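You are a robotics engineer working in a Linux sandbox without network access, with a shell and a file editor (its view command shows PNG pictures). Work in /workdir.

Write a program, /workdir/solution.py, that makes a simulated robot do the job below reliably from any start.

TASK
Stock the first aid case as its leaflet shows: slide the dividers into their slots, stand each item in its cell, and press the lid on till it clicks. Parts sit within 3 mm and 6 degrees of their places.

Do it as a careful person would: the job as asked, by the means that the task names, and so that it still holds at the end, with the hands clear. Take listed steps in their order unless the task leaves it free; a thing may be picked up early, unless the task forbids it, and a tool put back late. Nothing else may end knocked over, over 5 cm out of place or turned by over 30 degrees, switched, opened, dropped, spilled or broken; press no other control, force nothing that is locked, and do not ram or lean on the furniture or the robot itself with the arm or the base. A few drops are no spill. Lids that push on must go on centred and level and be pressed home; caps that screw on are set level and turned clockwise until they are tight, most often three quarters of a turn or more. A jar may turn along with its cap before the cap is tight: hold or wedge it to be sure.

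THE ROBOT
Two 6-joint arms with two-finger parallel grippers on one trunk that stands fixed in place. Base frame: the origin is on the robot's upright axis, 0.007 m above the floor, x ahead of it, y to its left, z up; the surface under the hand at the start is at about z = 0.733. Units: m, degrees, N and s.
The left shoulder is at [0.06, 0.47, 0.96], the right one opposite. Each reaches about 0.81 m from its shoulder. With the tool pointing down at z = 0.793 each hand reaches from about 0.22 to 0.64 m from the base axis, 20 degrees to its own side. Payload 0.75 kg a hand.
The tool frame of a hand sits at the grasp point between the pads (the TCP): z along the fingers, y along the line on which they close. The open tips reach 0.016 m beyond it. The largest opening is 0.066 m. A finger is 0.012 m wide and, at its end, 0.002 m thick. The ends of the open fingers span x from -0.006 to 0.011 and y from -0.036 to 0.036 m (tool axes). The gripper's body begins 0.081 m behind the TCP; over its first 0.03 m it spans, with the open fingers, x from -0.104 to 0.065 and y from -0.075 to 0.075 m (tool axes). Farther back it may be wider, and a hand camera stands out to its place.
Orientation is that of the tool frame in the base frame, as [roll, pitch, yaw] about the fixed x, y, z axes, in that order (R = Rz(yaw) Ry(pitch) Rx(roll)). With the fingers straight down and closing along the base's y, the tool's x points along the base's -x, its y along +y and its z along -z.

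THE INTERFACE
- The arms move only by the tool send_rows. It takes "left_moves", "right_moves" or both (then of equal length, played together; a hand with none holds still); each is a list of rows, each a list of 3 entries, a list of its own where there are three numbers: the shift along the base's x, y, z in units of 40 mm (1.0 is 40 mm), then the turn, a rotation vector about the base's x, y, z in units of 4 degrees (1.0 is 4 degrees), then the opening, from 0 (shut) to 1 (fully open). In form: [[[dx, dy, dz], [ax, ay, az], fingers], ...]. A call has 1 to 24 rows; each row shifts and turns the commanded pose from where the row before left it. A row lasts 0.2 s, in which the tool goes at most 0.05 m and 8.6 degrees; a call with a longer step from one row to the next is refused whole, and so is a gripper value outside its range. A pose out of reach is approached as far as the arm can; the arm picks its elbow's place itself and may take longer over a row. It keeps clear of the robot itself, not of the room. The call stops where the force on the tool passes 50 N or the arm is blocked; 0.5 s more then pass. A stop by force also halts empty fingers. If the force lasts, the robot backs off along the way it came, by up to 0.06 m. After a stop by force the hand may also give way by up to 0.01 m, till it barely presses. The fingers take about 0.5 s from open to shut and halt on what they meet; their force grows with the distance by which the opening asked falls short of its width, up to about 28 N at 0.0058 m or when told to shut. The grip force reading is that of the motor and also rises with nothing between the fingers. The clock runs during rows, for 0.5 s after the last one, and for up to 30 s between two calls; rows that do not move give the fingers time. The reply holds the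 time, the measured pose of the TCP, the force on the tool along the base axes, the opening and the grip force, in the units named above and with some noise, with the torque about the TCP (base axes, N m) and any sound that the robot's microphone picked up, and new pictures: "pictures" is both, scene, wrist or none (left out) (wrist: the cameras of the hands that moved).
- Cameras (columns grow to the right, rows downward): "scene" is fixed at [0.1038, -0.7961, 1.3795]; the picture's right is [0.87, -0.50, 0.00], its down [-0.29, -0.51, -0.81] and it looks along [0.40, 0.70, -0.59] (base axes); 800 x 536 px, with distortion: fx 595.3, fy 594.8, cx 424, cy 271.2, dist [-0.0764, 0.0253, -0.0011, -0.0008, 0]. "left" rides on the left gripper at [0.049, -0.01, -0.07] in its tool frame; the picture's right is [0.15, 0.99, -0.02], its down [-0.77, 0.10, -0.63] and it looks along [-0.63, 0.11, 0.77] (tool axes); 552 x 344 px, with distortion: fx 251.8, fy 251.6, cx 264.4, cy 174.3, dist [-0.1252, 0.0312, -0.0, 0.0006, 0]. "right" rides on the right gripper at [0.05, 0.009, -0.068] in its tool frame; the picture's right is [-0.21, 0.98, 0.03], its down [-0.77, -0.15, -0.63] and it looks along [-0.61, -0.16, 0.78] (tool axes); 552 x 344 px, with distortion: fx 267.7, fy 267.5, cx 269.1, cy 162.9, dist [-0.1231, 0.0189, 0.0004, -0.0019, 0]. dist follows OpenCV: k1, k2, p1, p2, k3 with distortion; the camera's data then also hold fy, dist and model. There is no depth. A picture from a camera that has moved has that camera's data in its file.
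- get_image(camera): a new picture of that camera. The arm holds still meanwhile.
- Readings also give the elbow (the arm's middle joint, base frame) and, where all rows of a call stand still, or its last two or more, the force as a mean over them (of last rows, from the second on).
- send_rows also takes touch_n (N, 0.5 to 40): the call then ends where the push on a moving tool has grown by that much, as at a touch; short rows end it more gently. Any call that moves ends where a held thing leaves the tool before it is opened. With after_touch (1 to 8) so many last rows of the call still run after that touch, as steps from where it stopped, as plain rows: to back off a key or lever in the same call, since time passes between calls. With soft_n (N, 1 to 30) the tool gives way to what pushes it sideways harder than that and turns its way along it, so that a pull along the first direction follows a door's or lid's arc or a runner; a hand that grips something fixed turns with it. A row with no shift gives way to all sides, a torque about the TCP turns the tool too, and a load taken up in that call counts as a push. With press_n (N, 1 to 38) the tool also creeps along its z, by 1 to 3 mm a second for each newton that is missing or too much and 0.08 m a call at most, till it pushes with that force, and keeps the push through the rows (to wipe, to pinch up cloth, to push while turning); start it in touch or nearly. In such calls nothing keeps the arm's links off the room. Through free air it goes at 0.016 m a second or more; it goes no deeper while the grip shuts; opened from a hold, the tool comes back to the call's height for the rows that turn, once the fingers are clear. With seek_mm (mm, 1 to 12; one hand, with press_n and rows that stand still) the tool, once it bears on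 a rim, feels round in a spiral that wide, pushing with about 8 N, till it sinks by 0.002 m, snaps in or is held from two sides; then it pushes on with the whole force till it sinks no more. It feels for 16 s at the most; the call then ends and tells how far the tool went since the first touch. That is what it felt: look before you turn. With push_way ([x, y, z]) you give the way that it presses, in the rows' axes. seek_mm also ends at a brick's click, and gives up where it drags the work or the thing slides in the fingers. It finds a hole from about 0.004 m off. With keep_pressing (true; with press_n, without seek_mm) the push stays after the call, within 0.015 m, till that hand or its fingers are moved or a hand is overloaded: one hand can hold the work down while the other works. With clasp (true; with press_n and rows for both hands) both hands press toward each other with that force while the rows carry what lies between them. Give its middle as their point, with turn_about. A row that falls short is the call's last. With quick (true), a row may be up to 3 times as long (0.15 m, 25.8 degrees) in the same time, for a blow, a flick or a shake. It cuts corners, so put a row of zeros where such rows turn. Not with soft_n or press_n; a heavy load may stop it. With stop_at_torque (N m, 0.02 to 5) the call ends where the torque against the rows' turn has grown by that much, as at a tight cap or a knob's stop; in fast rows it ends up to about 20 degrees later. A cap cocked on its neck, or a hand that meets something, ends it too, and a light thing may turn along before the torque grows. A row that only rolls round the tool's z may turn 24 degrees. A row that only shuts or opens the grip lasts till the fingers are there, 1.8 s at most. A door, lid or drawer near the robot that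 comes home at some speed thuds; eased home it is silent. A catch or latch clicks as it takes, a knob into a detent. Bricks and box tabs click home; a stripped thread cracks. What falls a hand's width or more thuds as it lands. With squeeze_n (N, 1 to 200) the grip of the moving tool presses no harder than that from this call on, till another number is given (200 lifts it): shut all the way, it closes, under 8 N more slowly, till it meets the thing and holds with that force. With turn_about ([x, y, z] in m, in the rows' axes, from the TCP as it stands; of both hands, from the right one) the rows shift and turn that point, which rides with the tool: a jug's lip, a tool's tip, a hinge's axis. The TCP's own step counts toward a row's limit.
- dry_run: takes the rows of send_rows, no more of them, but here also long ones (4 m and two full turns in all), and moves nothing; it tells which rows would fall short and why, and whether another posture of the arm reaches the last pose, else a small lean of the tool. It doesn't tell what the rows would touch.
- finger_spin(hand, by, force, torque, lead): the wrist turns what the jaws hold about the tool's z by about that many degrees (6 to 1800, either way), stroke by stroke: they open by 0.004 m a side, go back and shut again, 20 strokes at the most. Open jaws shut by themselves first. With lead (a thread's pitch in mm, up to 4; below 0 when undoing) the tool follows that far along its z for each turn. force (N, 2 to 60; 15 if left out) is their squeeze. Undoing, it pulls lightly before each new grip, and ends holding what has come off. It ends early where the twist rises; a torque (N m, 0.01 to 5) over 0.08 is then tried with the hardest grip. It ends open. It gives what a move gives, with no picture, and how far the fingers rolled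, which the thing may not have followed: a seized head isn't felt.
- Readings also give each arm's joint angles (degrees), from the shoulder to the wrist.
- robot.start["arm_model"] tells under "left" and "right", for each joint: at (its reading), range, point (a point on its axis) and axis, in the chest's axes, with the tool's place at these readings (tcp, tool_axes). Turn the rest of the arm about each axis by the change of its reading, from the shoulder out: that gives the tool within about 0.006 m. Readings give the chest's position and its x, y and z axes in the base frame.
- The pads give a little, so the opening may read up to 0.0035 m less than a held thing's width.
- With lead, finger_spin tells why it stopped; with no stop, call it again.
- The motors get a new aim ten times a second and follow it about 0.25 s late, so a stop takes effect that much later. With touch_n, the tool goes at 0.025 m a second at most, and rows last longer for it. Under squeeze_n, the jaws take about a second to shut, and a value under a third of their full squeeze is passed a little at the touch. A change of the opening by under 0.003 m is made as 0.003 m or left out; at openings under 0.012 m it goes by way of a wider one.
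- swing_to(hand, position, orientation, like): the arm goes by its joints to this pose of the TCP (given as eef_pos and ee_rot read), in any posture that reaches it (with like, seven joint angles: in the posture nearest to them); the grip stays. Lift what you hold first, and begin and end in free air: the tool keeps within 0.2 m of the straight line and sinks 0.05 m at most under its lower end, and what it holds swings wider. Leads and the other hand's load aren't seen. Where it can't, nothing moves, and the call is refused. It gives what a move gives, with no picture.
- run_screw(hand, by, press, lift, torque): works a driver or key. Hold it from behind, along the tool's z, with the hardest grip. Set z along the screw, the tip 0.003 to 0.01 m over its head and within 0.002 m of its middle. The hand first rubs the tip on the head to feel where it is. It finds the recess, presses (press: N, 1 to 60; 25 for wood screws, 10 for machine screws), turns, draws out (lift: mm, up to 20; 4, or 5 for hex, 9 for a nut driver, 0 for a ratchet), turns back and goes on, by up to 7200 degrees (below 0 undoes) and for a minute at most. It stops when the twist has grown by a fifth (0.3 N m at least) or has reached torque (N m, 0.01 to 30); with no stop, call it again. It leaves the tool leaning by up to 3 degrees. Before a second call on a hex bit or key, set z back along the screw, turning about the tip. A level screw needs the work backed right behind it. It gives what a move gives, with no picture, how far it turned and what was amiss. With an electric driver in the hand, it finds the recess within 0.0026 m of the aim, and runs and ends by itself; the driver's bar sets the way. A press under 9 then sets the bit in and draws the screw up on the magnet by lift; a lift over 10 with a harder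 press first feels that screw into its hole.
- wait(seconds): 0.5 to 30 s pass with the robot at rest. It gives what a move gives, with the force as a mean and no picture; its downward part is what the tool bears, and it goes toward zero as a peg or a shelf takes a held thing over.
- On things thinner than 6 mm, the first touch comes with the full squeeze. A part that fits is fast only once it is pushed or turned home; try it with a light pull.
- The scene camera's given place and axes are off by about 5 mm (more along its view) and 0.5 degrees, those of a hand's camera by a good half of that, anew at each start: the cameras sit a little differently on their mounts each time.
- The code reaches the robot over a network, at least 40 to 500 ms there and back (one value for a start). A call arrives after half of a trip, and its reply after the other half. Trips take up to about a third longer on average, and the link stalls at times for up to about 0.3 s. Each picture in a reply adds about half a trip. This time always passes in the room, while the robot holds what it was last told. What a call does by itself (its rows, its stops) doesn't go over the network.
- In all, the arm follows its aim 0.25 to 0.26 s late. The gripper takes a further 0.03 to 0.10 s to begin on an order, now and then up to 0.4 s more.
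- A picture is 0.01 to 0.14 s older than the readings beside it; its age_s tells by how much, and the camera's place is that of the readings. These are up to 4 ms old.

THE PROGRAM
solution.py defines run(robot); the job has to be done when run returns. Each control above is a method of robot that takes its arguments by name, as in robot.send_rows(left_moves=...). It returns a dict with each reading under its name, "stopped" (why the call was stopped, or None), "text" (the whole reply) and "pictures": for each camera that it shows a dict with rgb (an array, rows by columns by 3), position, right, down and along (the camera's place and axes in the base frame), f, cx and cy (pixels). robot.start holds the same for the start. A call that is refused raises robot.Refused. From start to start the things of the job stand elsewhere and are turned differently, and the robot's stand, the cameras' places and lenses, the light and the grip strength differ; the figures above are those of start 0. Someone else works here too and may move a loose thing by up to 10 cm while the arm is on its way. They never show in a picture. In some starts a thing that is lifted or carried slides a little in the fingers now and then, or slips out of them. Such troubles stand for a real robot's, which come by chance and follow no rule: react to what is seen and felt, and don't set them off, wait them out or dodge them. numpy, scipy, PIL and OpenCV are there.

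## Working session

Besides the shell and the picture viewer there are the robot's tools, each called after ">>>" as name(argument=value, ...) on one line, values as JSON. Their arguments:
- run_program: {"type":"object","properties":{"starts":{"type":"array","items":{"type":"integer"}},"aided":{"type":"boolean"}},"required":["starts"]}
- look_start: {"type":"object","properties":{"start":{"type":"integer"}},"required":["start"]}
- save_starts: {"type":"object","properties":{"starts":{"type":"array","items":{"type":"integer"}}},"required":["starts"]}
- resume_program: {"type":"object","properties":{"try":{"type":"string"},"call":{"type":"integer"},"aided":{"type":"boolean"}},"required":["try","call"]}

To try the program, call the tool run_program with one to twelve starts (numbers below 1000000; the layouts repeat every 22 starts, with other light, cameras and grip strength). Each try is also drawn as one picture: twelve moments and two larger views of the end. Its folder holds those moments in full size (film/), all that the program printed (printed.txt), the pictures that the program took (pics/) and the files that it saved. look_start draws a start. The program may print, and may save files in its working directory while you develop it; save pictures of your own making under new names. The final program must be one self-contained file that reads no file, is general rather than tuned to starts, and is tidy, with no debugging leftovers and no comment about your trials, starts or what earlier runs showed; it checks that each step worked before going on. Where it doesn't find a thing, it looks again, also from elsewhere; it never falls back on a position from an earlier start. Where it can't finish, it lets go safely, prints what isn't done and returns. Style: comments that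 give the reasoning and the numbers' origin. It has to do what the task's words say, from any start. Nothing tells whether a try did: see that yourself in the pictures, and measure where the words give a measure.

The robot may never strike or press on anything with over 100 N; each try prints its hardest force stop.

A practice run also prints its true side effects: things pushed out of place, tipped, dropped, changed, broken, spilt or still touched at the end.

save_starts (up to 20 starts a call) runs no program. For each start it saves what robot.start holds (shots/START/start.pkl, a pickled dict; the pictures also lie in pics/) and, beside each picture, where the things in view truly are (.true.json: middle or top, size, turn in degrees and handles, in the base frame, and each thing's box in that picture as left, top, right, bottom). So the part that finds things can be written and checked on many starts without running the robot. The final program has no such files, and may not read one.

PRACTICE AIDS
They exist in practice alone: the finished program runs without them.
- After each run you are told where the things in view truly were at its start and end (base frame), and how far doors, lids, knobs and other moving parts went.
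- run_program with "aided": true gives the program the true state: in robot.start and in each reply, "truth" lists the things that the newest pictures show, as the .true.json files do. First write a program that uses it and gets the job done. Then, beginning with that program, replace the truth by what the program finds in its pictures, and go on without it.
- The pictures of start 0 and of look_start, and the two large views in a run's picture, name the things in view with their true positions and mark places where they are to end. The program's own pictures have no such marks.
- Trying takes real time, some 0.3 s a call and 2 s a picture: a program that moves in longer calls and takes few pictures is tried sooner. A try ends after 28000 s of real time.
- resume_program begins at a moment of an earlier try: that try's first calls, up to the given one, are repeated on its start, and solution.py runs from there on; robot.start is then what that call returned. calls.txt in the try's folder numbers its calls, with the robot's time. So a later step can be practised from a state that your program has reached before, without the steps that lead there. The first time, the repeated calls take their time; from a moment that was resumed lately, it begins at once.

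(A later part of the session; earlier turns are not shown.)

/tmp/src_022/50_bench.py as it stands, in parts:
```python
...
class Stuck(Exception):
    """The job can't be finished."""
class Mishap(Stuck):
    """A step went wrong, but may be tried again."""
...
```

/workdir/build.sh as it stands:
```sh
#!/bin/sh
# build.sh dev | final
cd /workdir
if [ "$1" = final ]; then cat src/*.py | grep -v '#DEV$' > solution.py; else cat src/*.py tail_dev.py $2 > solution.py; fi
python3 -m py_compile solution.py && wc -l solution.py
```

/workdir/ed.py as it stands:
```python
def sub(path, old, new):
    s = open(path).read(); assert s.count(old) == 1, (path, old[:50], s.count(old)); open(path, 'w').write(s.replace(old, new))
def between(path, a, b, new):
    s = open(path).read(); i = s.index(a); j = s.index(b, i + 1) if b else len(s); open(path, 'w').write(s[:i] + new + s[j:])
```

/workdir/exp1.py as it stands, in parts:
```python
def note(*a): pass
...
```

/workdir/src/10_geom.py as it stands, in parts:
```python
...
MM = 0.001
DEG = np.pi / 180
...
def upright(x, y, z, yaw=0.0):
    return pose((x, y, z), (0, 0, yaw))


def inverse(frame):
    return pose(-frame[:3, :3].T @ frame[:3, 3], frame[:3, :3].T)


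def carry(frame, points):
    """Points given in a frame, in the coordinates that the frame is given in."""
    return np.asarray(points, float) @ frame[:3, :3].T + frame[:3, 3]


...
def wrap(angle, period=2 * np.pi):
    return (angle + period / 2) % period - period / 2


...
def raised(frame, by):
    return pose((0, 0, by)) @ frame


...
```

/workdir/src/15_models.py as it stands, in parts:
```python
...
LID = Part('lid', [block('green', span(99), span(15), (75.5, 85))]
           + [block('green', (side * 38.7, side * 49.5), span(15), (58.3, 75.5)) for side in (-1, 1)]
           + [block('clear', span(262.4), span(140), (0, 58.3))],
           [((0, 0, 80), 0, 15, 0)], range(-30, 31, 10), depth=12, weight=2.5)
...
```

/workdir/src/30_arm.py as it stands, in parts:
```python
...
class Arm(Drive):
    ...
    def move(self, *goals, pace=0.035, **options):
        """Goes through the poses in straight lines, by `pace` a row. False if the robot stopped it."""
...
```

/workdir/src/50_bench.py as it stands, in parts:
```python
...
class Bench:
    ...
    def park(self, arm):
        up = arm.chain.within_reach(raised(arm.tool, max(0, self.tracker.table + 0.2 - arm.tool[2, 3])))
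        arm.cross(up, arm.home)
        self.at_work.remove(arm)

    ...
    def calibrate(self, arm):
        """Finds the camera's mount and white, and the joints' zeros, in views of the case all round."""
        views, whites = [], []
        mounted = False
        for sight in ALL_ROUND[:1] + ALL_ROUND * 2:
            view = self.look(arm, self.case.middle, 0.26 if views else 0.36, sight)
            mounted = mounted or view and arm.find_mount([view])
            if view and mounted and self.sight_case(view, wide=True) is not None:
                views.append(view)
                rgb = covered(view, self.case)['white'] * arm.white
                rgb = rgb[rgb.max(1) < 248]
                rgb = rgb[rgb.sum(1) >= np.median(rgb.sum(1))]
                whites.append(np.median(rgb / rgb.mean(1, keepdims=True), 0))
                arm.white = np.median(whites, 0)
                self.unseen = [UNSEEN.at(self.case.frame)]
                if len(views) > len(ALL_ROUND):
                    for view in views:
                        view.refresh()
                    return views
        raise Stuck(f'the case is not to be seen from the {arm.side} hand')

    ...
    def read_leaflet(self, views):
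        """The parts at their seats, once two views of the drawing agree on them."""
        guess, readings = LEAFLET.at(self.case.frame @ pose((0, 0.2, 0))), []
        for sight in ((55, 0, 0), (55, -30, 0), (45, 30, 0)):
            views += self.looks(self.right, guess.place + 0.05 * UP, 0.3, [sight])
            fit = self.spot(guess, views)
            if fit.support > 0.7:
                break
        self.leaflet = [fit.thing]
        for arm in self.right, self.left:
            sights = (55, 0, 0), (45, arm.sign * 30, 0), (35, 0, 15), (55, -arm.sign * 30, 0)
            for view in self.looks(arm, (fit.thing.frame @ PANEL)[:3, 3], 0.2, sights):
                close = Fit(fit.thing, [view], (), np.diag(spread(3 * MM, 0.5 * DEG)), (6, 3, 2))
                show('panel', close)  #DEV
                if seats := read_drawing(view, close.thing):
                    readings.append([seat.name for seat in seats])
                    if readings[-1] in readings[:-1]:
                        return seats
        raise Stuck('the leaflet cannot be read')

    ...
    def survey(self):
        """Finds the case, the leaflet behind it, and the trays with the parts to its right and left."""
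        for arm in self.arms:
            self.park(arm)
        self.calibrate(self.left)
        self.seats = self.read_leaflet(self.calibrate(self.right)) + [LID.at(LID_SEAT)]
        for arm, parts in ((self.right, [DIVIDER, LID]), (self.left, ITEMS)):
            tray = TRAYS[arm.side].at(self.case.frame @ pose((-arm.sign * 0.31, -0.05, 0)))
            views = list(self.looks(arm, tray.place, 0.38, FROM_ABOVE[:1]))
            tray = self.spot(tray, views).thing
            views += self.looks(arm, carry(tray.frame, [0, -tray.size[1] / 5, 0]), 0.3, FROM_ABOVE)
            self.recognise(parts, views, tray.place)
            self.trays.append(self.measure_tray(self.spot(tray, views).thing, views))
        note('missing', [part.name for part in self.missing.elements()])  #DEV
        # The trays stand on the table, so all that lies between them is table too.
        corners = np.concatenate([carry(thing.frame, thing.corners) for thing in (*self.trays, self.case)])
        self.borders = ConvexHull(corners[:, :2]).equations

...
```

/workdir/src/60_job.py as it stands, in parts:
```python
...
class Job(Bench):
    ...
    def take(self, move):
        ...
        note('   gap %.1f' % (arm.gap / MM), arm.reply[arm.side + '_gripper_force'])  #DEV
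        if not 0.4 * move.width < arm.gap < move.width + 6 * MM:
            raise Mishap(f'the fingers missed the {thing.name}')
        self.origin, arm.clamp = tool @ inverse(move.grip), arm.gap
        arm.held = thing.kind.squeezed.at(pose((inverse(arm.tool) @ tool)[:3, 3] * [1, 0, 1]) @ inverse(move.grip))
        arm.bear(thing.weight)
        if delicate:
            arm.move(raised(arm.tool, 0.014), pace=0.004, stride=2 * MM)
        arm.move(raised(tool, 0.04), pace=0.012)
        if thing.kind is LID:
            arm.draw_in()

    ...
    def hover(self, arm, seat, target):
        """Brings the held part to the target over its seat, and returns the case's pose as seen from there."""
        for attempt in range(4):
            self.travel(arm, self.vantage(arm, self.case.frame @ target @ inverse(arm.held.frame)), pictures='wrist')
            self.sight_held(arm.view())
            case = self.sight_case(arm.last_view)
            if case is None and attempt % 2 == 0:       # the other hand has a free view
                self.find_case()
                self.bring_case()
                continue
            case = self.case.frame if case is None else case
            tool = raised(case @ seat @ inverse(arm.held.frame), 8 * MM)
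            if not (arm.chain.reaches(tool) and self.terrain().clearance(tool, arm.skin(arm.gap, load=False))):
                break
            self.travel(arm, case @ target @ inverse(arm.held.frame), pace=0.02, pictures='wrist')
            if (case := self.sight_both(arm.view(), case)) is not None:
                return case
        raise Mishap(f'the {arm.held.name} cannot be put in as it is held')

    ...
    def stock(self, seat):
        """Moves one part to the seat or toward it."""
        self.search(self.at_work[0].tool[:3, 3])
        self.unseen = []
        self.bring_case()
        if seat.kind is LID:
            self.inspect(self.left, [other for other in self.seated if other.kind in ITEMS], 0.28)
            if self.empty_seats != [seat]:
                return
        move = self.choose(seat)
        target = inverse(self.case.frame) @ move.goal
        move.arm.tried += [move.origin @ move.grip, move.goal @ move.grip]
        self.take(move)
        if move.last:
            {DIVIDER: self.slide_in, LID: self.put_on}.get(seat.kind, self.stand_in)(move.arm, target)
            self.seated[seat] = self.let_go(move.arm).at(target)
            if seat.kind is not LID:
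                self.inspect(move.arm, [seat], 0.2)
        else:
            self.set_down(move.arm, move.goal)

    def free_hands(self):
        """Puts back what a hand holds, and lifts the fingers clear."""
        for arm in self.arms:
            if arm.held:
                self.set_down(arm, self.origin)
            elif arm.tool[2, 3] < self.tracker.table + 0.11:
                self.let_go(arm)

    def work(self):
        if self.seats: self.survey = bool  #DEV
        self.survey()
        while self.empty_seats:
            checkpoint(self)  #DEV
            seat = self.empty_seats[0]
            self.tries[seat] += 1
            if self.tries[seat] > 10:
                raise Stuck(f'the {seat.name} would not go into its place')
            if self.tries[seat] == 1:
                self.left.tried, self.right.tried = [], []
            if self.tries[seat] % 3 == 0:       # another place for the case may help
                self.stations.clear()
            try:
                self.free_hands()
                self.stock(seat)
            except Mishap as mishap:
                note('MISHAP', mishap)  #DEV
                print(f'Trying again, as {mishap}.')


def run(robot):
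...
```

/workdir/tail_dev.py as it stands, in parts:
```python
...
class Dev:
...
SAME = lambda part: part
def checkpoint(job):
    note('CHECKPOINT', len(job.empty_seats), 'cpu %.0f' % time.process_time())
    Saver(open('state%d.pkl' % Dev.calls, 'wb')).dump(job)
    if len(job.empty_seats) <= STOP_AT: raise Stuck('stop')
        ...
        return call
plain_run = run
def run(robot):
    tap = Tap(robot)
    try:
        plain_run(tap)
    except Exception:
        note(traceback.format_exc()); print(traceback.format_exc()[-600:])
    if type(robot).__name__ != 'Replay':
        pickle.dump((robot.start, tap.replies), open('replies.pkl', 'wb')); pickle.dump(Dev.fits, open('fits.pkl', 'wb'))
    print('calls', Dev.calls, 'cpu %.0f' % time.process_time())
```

```bash
cd /workdir && cat > /tmp/e2.py <<'EOF'
import sys; sys.path.insert(0,'/workdir')
from ed import *
sub('src/60_job.py', '''        arm.move(raised(tool, 0.04), pace=0.012)
        if thing.kind is LID:''', '''        arm.move(raised(tool, 0.04), pace=0.012, free=thing.kind is not LID)
        if thing.kind is LID:''')
sub('src/60_job.py', '''        if self.seats: self.survey = bool  #DEV
        self.survey()
        while self.empty_seats:''', '''        if self.seats: self.survey = bool  #DEV
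        if not any(attempt(self.survey) for _ in range(3)):
            raise Stuck('the things on the table cannot be made out')
        while self.empty_seats:''')
sub('src/60_job.py', '''            try:
                self.free_hands()
                self.stock(seat)
            except Mishap as mishap:
                note('MISHAP', mishap)  #DEV
                print(f'Trying again, as {mishap}.')
''', '''            attempt(self.stock, seat)


def attempt(step, *arguments):
    """Whether the step gets through without a mishap."""
    try:
        step(*arguments)
    except Mishap as mishap:
        note('MISHAP', mishap)  #DEV
        print(f'Trying again, as {mishap}.')
        return False
    return True
''')
sub('src/60_job.py', '''        """Moves one part to the seat or toward it."""
''', '''        """Moves one part to the seat or toward it."""
        self.free_hands()
''')
sub('src/60_job.py', "for attempt in range(4):", "for number in range(4):")
sub('src/60_job.py', "attempt % 2 == 0:       # the other", "number % 2 == 0:        # the other")
sub('src/50_bench.py', "raise Stuck(f'the case is not to be seen from the", "raise Mishap(f'the case is not to be seen from the")
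sub('src/50_bench.py', "raise Stuck('the leaflet cannot be read')", "raise Mishap('the leaflet cannot be read')")
sub('src/50_bench.py', '''        for arm in self.arms:
            self.park(arm)
        self.calibrate(self.left)''', '''        self.trays, self.leaflet, self.loose = [], [], []
        for arm in list(self.at_work):
            self.park(arm)
        self.calibrate(self.left)''')
EOF
python3 /tmp/e2.py && ./build.sh dev && cat src/20_vision.py src/42_leaflet.py
```

```text
2082 solution.py


# ----------------------------------------------------------------------------
# Seeing: known shapes are matched to the pictures' edges; colour only tells them apart
# ----------------------------------------------------------------------------

# Hue and its leeway (degrees), least and most saturation, with the case's white as neutral.
COLOURS = {
    'white': (0, 180, 0.0, 0.16), 'rib': (0, 180, 0.0, 0.3), 'finger': (0, 180, 0.0, 1.0),
    'clear': (0, 180, 0.0, 0.35), 'label': (0, 180, 0.0, 0.3),
    'grey': (0, 180, 0.0, 0.09), 'black': (0, 180, 0.0, 0.25), 'orange': (26, 10, 0.48, 1.0),
    'red': (3, 10, 0.42, 1.0), 'pink': (328, 22, 0.17, 0.55), 'brown': (16, 12, 0.3, 0.8),
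    'beige': (36, 12, 0.18, 0.42), 'yellow': (52, 12, 0.3, 1.0), 'green': (127, 14, 0.25, 1.0),
    'teal': (180, 14, 0.33, 1.0), 'blue': (216, 11, 0.33, 1.0), 'purple': (276, 13, 0.22, 1.0),
}
DARKNESS = {'finger': 2, 'rib': 1}      # darker than the background, and than white
GRID = 1.5 * MM                         # of the maps seen from above


def sample(image, pixels, method=cv2.INTER_LINEAR):
    """The image's values at a two-dimensional array of pixel positions."""
    return cv2.remap(image, pixels.astype(np.float32), None, method, borderMode=cv2.BORDER_REPLICATE)


def likeness(rgb, colour):
    """How well each pixel goes with the colour, from 0 to 1."""
    hue, saturation, _ = cv2.split(cv2.cvtColor(np.maximum(rgb, 0) + np.float32(6), cv2.COLOR_RGB2HSV))
    middle, leeway, least, most = COLOURS[colour]
    off_hue = np.maximum(np.abs(wrap(hue - middle, 360)) - leeway, 0) / 10
    off_saturation = np.maximum(np.maximum(least - saturation, saturation - most), 0) / 0.08
    return np.exp(-off_hue ** 2 - off_saturation ** 2)


class View:
    """A picture from a hand's camera, and where that hand was."""

    def __init__(self, arm, picture):
        self.arm, self.angles, self.gap = arm, arm.angles, arm.gap
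        self.raw = np.asarray(picture['rgb'])
        self.focal = np.array([picture['f'], picture['fy']])
        self.centre = np.array([picture['cx'], picture['cy']])
        self.distortion = np.array(picture['dist'], float)
        self.refresh()

    def refresh(self, tool=None):
        """Takes up what is known by now of the arm and its camera."""
        self.rgb = (self.raw / self.arm.white).astype(np.float32)
        self.tool = self.arm.true_pose(self.angles) if tool is None else tool
        self.frame = self.tool @ self.arm.mount
        self.eye = self.frame[:3, 3]
        self.fingers = make_fingers(round(self.gap / MM)).at(self.tool)

    def project(self, points):
        local = carry(inverse(self.frame), points)
        x, y = np.moveaxis(local[..., :2] / np.maximum(local[..., 2:], 1e-4), -1, 0)
        k1, k2, p1, p2, k3 = self.distortion
        r2 = np.minimum(x * x + y * y, 3.0)     # the lens model holds only a little beyond the corners
        gain = 1 + r2 * (k1 + r2 * (k2 + r2 * k3)) + 2 * (p1 * np.clip(y, -2, 2) + p2 * np.clip(x, -2, 2))
        return np.stack([x * gain + p2 * r2, y * gain + p1 * r2], -1) * self.focal + self.centre

    def rays(self, pixels):
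        flat = cv2.undistortPointsIter(((pixels - self.centre) / self.focal).reshape(-1, 1, 2), np.eye(3),
                                       self.distortion, None, None, (3, 20, 1e-7))[:, 0]
        return unit(np.c_[flat, np.ones(len(flat))]) @ self.frame[:3, :3].T

    def holds(self, pixels, border=3):
        return np.all((pixels > border) & (pixels < np.array(self.raw.shape[1::-1]) - 1 - border), -1)

    def open_sight(self):
        """At a quarter of the picture's size: 1 where the fingers aren't in the way."""
        pixels = np.stack(np.meshgrid(*[np.arange(0.0, size, 4) for size in self.raw.shape[1::-1]]), -1)
        clear = np.isinf(cast([self.fingers], self.eye, self.rays(pixels))[0])
        return cv2.erode(clear.reshape(pixels.shape[:2]).astype(np.float32), np.ones((3, 3)))

    def rectified(self, points):
        """The picture drawn on a grid of points, and where it really shows them."""
        pixels = self.project(points)
        return sample(self.rgb, pixels), sample(self.open_sight, pixels / 4) * self.holds(pixels)


class Outline:
    """Points on the edges of a thing that show in a view, some pixels apart."""

    def __init__(self, view, thing, others):
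        self.view, self.count = view, 0
        ends = thing.outline(view.eye)
        lengths = np.linalg.norm(np.cross(*unit(ends - view.eye).swapaxes(0, 1)), axis=1) * view.focal[0]
        points, along = spaced(ends, lengths, np.clip(lengths.sum() / 300, 2, 6))
        pixels = view.project(points)
        inside = view.holds(pixels)
        if not inside.any():
            return
        points, along, pixels = points[inside], along[inside], pixels[inside]
        slopes = (view.project(points[:, None] + 1e-5 * np.eye(3)) - pixels[:, None]) / 1e-5
        normals = unit(np.einsum('nk,nkj->nj', along, slopes))[:, ::-1] * [1, -1]
        across = pixels + np.array([-1.5, -0.1, 0.1, 1.5])[:, None, None] * normals
        hiders = [] if thing.name == 'fingers' else [view.fingers, *others]
        depths, colours = (a.reshape(4, -1) for a in cast([thing], view.eye, view.rays(across)))
        hidden = cast(hiders, view.eye, view.rays(pixels + (across[::3] - pixels) * 2))[0].reshape(2, -1)
        distances = np.linalg.norm(points - view.eye, axis=1)
        # An edge shows where the colour changes or the surface bends, unless another lies too near.
        bent = np.abs(depths[0] + depths[3] - 2 * distances) > 0.5 * distances / view.focal[0]
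        keep = (depths[1:3].max(0) > distances - MM) & (depths[1:3].min(0) > distances - 3 * MM)
        keep &= (hidden.min(0) > distances) & (colours[0] == colours[1]) & (colours[2] == colours[3])
        keep &= (bent | (colours[0] != colours[3])) & np.all(colours != 'hidden', 0) & np.any(colours != '', 0)
        keep &= (colours[0] != colours[3]) | ~np.isin(colours[0], list(DARKNESS))
        self.count, self.pixels, self.normals = keep.sum(), pixels[keep], normals[keep]
        self.colours, self.points = colours[::3, keep], points[keep]
        shifts = np.einsum('nkj,nj->nk', slopes[keep], self.normals)
        self.terms = np.c_[shifts, np.cross(self.points - thing.place, shifts)]     # pixels per step

    def edges(self, reach):
        """Along each normal: offsets, the contrast of an edge there (or 0), and how well its colours fit."""
        offsets = np.arange(-reach - 1.5, reach + 1.6, 0.5)
        strips = sample(self.view.rgb, self.pixels[:, None] + offsets[:, None] * self.normals[:, None],
                        cv2.INTER_CUBIC)
        change = ndimage.gaussian_filter1d(strips, 1.2, axis=1, order=1, mode='nearest')[:, 3:-3]
        contrast = np.linalg.norm(change, axis=2)
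        fitting = np.ones_like(contrast)
        for before, after in set(zip(*self.colours)):
            rows = (self.colours[0] == before) & (self.colours[1] == after)
            for colour, other, part in ((before, after, slice(0, -6)), (after, before, slice(6, None))):
                like = likeness(strips[rows, part], colour or other)
                fitting[rows] *= 0.2 + 0.8 * (like if colour else 1 - like)
            fitting[rows] *= change[rows].sum(2) * (DARKNESS.get(before, 0) - DARKNESS.get(after, 0)) >= 0
        low, peak, high = contrast[:, :-2], contrast[:, 1:-1], contrast[:, 2:]
        between = np.clip(0.25 * (low - high) / np.minimum(low - 2 * peak + high, -1e-6), -0.25, 0.25)
        return offsets[4:-4] + between, peak * ((peak >= high) & (peak > low) & (peak > 3)), fitting[:, 1:-1]

    def search(self, reach):
        """How far along each normal the likeliest edge lies, and how well its colours fit (0 for none)."""
        offsets, contrast, fitting = self.edges(reach)
        best = np.arange(self.count), (np.sqrt(contrast) * fitting * np.exp(-(offsets / reach) ** 2 / 2)).argmax(1)
        return offsets[best], fitting[best] * (contrast[best] > 0)


def outlines_of(thing, views, others):
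    return [outline for view in views if (outline := Outline(view, thing, others)).count]


def spaced(ends, lengths, spacing):
    """Evenly spaced points on line segments, and the segments' directions there."""
    totals = np.cumsum(lengths)
    marks = np.arange(spacing / 2, totals[-1], spacing)
    edge = np.searchsorted(totals, marks)
    along = ends[edge, 1] - ends[edge, 0]
    return ends[edge, 0] + along * ((totals[edge] - marks) / lengths[edge])[:, None], unit(along)


ON_TABLE = np.diag([10 * MM, 10 * MM, 1.5 * MM, 0, 0, 10 * DEG])
ANYHOW = np.diag(spread(20 * MM, 5 * DEG))


class Fit:
    """A thing moved till its edges lie on those in the views.

    The columns of `freedom` are the steps by which its pose may be off. `support` is the share of
    its outline that the pictures confirm, `covariance` how well that fixes its pose.
    """

    def __init__(self, thing, views, others=(), freedom=ON_TABLE, reaches=(5, 3, 2), amounts=(0,) * 6):
        self.views, self.others, self.thing = views, others, thing.at(nudged(thing.frame, freedom @ amounts))
        self.guess = thing.frame  #DEV
        for reach in reaches:
            self.support, self.merit, self.count, self.covariance = 0.0, 0.0, 0, freedom @ freedom.T
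            if not (outlines := outlines_of(self.thing, views, others)):
                return
            terms = np.concatenate([outline.terms for outline in outlines]) @ freedom
            offsets, fitting = map(np.concatenate, zip(*(outline.search(reach) for outline in outlines)))
            offsets, self.count = offsets + terms @ amounts, len(terms)
            # Neighbours err alike, so a view counts as 40 points at most, good to half a pixel.
            worth = (fitting > 0) * min(1, 40 * len(outlines) / self.count) / 0.5 ** 2
            for scale in np.array([0.6, 0.4, 0.3, 0.2, 0.2]) * reach:
                weights = worth / (1 + ((offsets - terms @ amounts) / scale) ** 2)
                normal = terms.T @ (terms * weights[:, None]) + np.eye(6)
                amounts = np.linalg.solve(normal, terms.T @ (weights * offsets))
            self.thing.frame = nudged(thing.frame, freedom @ amounts)
            self.covariance = freedom @ np.linalg.solve(normal, freedom.T)
            hits = np.exp(-((offsets - terms @ amounts) / 1.2) ** 2) / (self.count + 5)
            self.support, self.merit = hits @ (fitting > 0), hits @ np.sqrt(fitting) - unlikelihood(amounts)

    def colouring(self):
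        """How well the pixels that the thing covers go with its colours."""
        total, count = 0.0, 1e-9
        for view in self.views:
            for colour, rgb in covered(view, self.thing, self.others).items():
                total, count = total + likeness(rgb[None], colour).sum(), count + len(rgb)
        return total / count

    @property
    def quality(self):
        return self.support * self.colouring

    @property
    def confirmed(self):
        """Stray edges alone give a support of 0.2 to 0.4."""
        return self.support > 0.42 and self.colouring > 0.3 and self.quality > 0.24


def unlikelihood(amounts):
    return 0.015 * np.log1p(np.square(amounts)).sum(-1)


def best_fit(thing, views, others, freedom):
    """A fit that isn't caught by stray edges: a swarm of poses settles on ever less blurred ones."""
    starts = [np.zeros(6)]
    if outlines := outlines_of(thing, views, others):
        terms = np.concatenate([outline.terms for outline in outlines]) @ freedom
        reach = int(np.clip(2 * np.linalg.norm(terms, axis=1).mean(), 8, 48))
        _, contrast, fitting = map(np.concatenate, zip(*(outline.edges(reach) for outline in outlines)))
        chance = np.random.default_rng(0)
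        rows = chance.permutation(len(terms))[:250]
        terms, marks = terms[rows], np.pad(np.sqrt(fitting * np.minimum(contrast / 8, 1))[rows], ((0, 0), (9, 9)))
        swarms = chance.normal(size=(6, 200, 6)) * np.linspace(0.4, 1.4, 6)[:, None, None]
        for blur in np.geomspace(reach / 5, 0.8, 12):
            size = 2 * int(3 * blur) + 1
            hill = np.exp(-np.linspace(-1.5, 1.5, size) ** 2)[None] - 1
            blurred = ndimage.grey_dilation(marks, structure=hill, mode='constant')
            cells = np.clip((2 * swarms @ terms.T + marks.shape[1] / 2).astype(int), 0, marks.shape[1] - 1)
            scores = blurred[np.arange(len(terms)), cells].mean(2) - unlikelihood(swarms)
            fittest = np.take_along_axis(swarms, np.argsort(-scores)[:, :20, None], 1)
            scatter = np.linalg.cholesky(np.linalg.inv(12 * terms.T @ terms / len(terms) / blur ** 2 + 4 * np.eye(6)))
            swarms = np.tile(fittest, (1, 10, 1)) + chance.normal(size=swarms.shape) @ scatter.T
        for start in fittest[np.argsort(-scores.max(1))[:4], 0]:
            if np.all(np.abs((starts - start) @ terms.T).mean(1) > 0.7):
                starts.append(start)
    return max((Fit(thing, views, others, freedom, (4, 3, 2), start) for start in starts), key=lambda fit: fit.merit)


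def covered(view, thing, others=()):
    """For each of the thing's colours, samples of the picture where that colour should show."""
    corners = np.clip(view.project(carry(thing.frame, thing.corners)), 0, np.array(view.raw.shape[1::-1]) - 1)
    pixels = np.stack(np.meshgrid(*np.linspace(corners.min(0), corners.max(0), 36).T), -1)
    rays = view.rays(pixels)
    depths, colours = cast([thing], view.eye, rays)
    shown = (depths < cast([view.fingers, *others], view.eye, rays)[0]) & (colours != 'hidden')
    rgb = sample(view.rgb, pixels).reshape(-1, 3)
    return {colour: rgb[shown & (colours == colour)] for colour in set(colours[shown])}


class Scan:
    """Looks for shapes in a square of the table, in the views redrawn as from above.

    A thing's top edges fall on each other in all views when these are drawn at the edges' height.
    """

    def __init__(self, views, middle, half_width):
        self.views, self.levels = views, {}
        steps = np.arange(-half_width, half_width, GRID)
        self.places = np.stack(np.meshgrid(middle[0] + steps, middle[1] + steps, indexing='ij'), -1)

    def level(self, height):
        """Each view at that height with its share in each cell, and the edges' mean orientation."""
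        key = round(height / (2 * MM))
        if key not in self.levels:
            points = np.dstack([self.places, np.full(self.places.shape[:2], key * 2 * MM)])
            images, shown = zip(*(view.rectified(points) for view in self.views))
            shares = (np.array(shown) / (np.sum(shown, 0) + 0.4)).astype(np.float32)
            edges = 0
            for image, share in zip(images, shares):
                smooth = cv2.GaussianBlur(np.log(image + 25), (0, 0), 0.7)
                slope = cv2.Sobel(smooth, -1, 0, 1) + 1j * cv2.Sobel(smooth, -1, 1, 0)
                edges = edges + share * (slope ** 2).sum(2) / ((np.abs(slope) ** 2).sum(2) + 0.1)
            self.levels[key] = images, shares, cv2.GaussianBlur(np.dstack([edges.real, edges.imag]), (0, 0), 0.8)
        return self.levels[key]

    @staticmethod
    def summed(image, offsets, weights):
        """For each cell, the weighted sum of the image at these offsets (complex) from it."""
        cells = np.round(np.array([offsets.real, offsets.imag]) / GRID).astype(int)
        half = np.abs(cells).max(1, keepdims=True)
        kernel = np.zeros(2 * half[:, 0] + 1, np.float32)
        np.add.at(kernel, tuple(cells + half), weights)
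        return cv2.filter2D(image, -1, kernel, borderType=cv2.BORDER_CONSTANT)

    def candidates(self, thing, yaws, count):
        """The likeliest poses of the thing, which is given at its height over the base's origin."""
        eye, sign = 1000 * UP, thing.sign.at(thing.frame)
        ends = sign.outline(eye)
        rim, along = spaced(ends, np.linalg.norm(np.diff(ends[..., :2], axis=1)[:, 0], axis=1), GRID)
        beside = rim + np.array([-0.5, 0.5])[:, None, None] * MM * unit(np.cross(along, UP))
        depths, colours = (a.reshape(2, -1) for a in cast([sign], eye, unit(beside.reshape(-1, 3) - eye)))
        tops = np.maximum(eye[2] - depths, 0)
        shows = (colours[0] != colours[1]) | (np.abs(tops[0] - tops[1]) > 4 * MM)
        shows &= np.abs(tops.max(0) - rim[:, 2]) < MM
        rim, normals = rim[shows], unit(along[shows, :2]) @ [1j, -1]
        layers = [(rim[part, :2] @ [1, 1j], normals[part] ** 2 / len(rim), self.level(rim[part, 2].mean())[2])
                  for part in by_height(rim, 8 * MM)]
        body = sign.inner_points
        fills = []
        for part in by_height(body, 12 * MM):
            images, shares, _ = self.level(body[part, 2].mean())
            like = sum(share * likeness(image, thing.colour) for image, share in zip(images, shares))
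            fills.append((body[part, :2] @ [1, 1j], like))
        scores = []
        for turn in np.exp(1j * np.asarray(yaws)):
            edges = sum(self.summed(image[..., 0], points * turn, (weights * turn ** 2).real)
                        + self.summed(image[..., 1], points * turn, (weights * turn ** 2).imag)
                        for points, weights, image in layers)
            colour = sum(self.summed(like, points * turn, 1 / len(body)) for points, like in fills)
            scores.append(edges * (0.05 + colour))
        best, which = np.max(scores, 0), np.argmax(scores, 0)
        peaks = np.argwhere((best == ndimage.maximum_filter(best, 11)) & (best > 0))
        peaks = sorted(map(tuple, peaks), key=lambda cell: -best[cell])[:count]
        self.scores = [best[cell] for cell in peaks]  #DEV
        return [thing.at(upright(*self.places[cell], 0, yaws[which[cell]]) @ thing.frame) for cell in peaks]


def by_height(points, step):
    """Masks that sort the points into layers from the top down; scant layers are left out."""
    layers = ((points[:, 2].max() - points[:, 2]) // step).astype(int)
    return [layers == k for k in np.flatnonzero(np.bincount(layers) > 0.1 * len(points))]


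# ----------------------------------------------------------------------------
# The leaflet
# ----------------------------------------------------------------------------

def seat_at(row, units):
    """The pose, in the case, of a part whose middle is so many units from the row's left end."""
    return pose(np.array([(units - UNITS / 2) * PITCH, row * ROW, FLOOR]) * MM)


def read_drawing(view, leaflet):
    """The dividers and the items, each at its seat, from the drawing; None if it isn't clear.

    The items fill both rows from end to end, so the order is sought whose colours fit best.
    """
    def shade(xs, ys):
        points = np.stack(np.meshgrid(xs, ys, 0.0), -1)[:, :, 0] * PANEL_SCALE
        rgb, shown = view.rectified(carry(leaflet.frame @ PANEL, points))
        return rgb.mean((0, 1)), shown.mean()

    light, visible = shade(np.linspace(-0.12, 0.12, 60), np.linspace(-0.06, 0.06, 30))
    lengths = {item.name: int(np.ceil(item.size[0] / MM / PITCH)) for item in ITEMS}

    @functools.lru_cache(maxsize=None)
    def cell(item, filled):
        row, first = (FAR, NEAR)[filled // UNITS], filled % UNITS
        last = first + lengths[item.name]
        seat, steps = seat_at(row, (first + last) / 2), np.linspace(-0.31, 0.31, 9)
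        ink = shade(seat[0, 3] + steps * item.size[0], seat[1, 3] + steps * item.size[1])[0] / light
        misfit = np.sum((ink - INKS[item.colour]) ** 2) if last <= UNITS else np.inf
        return misfit, (item.at(seat),) + (DIVIDER.at(seat_at(row, last)),) * (last < UNITS)

    @functools.lru_cache(maxsize=None)
    def best(items, filled):
        orders = [(cell(item, filled), best(items - {item}, filled + lengths[item.name])) for item in items]
        return min(((one[0] + rest[0], one[1] + rest[1]) for one, rest in orders),
                   key=lambda order: order[0], default=(0, ()))

    misfit, seats = best(frozenset(ITEMS), 0)
    note('leaflet misfit %.3f' % misfit, visible)  #DEV
    return sorted(seats, key=lambda seat: seat.kind is not DIVIDER) if misfit < 0.3 and visible > 0.97 else None
```

>>> resume_program(try="030_start62", call=388, aided=true)

```text
start 62: the program ran to its end; ended at 1143 s after 32 calls; force stops 0; side effects: none; picture: runs/032_start62/film.png
truly, at the start (base frame, m): first aid case middle [0.498, 0.106, 0.767], turned -62.0 degrees; case divider middle [0.379, -0.151, 0.775], turned 102.0 degrees; case divider middle [0.403, -0.209, 0.775], turned 129.0 degrees; case divider middle [0.427, -0.291, 0.775], turned 111.0 degrees; case divider middle [0.444, -0.333, 0.775], turned 117.0 degrees; case divider middle [0.452, -0.155, 0.775], turned 119.0 degrees; case divider middle [0.459, -0.232, 0.775], turned 103.0 degrees; case divider middle [0.463, -0.258, 0.775], turned 98.0 degrees; case divider middle [0.524, -0.339, 0.775], turned 111.0 degrees; eye wash bottle middle [0.292, 0.314, 0.787], turned -23.0 degrees; burn gel jar middle [0.342, 0.498, 0.781], turned -1.0 degrees; bandage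 strip box middle [0.462, 0.318, 0.786], turned 46.0 degrees; gauze pad box middle [0.416, 0.51, 0.782], turned -106.0 degrees; elastic bandage middle [0.296, 0.469, 0.78]; exam glove box middle [0.441, 0.404, 0.784], turned 110.0 degrees; iodine bottle middle [0.347, 0.422, 0.788], turned -82.0 degrees
truly, at the end (base frame, m): first aid case middle [0.356, 0.042, 0.767], turned -69.0 degrees; case divider middle [0.389, 0.055, 0.777], turned 111.0 degrees; case divider middle [0.296, 0.099, 0.777], turned 111.0 degrees; case divider middle [0.314, 0.052, 0.777], turned 111.0 degrees; case divider middle [0.371, 0.101, 0.777], turned -69.0 degrees; case divider middle [0.425, -0.039, 0.777], turned 111.0 degrees; case divider middle [0.351, -0.041, 0.777], turned 111.0 degrees; case divider middle [0.324, 0.029, 0.777], turned 111.0 degrees; case divider middle [0.407, 0.008, 0.777], turned 111.0 degrees; eye wash bottle middle [0.287, 0.121, 0.789], turned -49.0 degrees; burn gel jar middle [0.306, 0.074, 0.783], turned -51.0 degrees; bandage strip box middle [0.318, 0.041, 0.788], turned -69.0 degrees; gauze pad box middle [0.337, -0.006, 0.784], turned 111.0 degrees; elastic bandage middle [0.359, -0.063, 0.782]; exam glove box middle [0.358, 0.136, 0.786], turned 112.0 degrees; iodine bottle middle [0.38, 0.077, 0.79], turned -77.0 degrees
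The case is stocked and its lid has clicked home.
calls 420 cpu 3
```

```bash
cd /workdir && cat > /tmp/e3.py <<'EOF'
import sys; sys.path.insert(0,'/workdir')
from ed import *
sub('tail_dev.py', '''plain_run = run
''', '''def final_errors(tap):
    """true offsets from the seats at the end; the case's yaw is refined by the dividers"""
    seats = Dev.job.seats; T = tap.get_image(camera='scene').get('truth')
    if not T or not seats: return
    c = [t for t in T if t['name'] == 'first aid case'][0]
    def errors(F):
        out = []
        for t in T:
            same = [s for s in seats if s.name in t['name'] and t is not c]
            if same: out.append((t['name'], min(((carry(inverse(F), t['centre']) - s.middle) / MM for s in same), key=np.linalg.norm), t))
        return out
    F = min((upright(*c['centre'][:2], c['foot_top_z'][0], (c['yaw'] + d + h) * DEG) for d in np.linspace(-.5, .5, 11) for h in (0, 180)), key=lambda F: sum(min(e @ e, 9) * (1 if 'divider' in n else .1) for n, e, _ in errors(F)))
    note('FINAL', ' '.join('%s%s' % (n[:3], (e[:2].round(1).tolist() if abs(e[2]) < 1.5 else e.round(1).tolist())) + ('y%.0f' % y if 'box' in n and abs(y := wrap(t.get('yaw', 0) - c['yaw'], 180)) > 2 else '') + ('t%s' % t['tilt'] if t.get('tilt') else '') for n, e, t in errors(F) if np.linalg.norm(e) > 1.8 or (t.get('tilt') or 0) > 3 or 'box' in n and abs(wrap(t.get('yaw', 0) - c['yaw'], 180)) > 2).replace(', ', ','))
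plain_run = run
''')
sub('tail_dev.py', '''        plain_run(tap)
''', '''        plain_run(tap)
        if type(robot).__name__ != 'Replay': final_errors(tap)
''')
sub('tail_dev.py', '''def checkpoint(job):
''', '''def checkpoint(job):
    Dev.job = job
''')
EOF
python3 /tmp/e3.py && ./build.sh dev; df -h /workdir | tail -1; du -sh runs
```

```text
2097 solution.py
/dev/vda        252G   10G   72G  13% /
8.2G	runs
```

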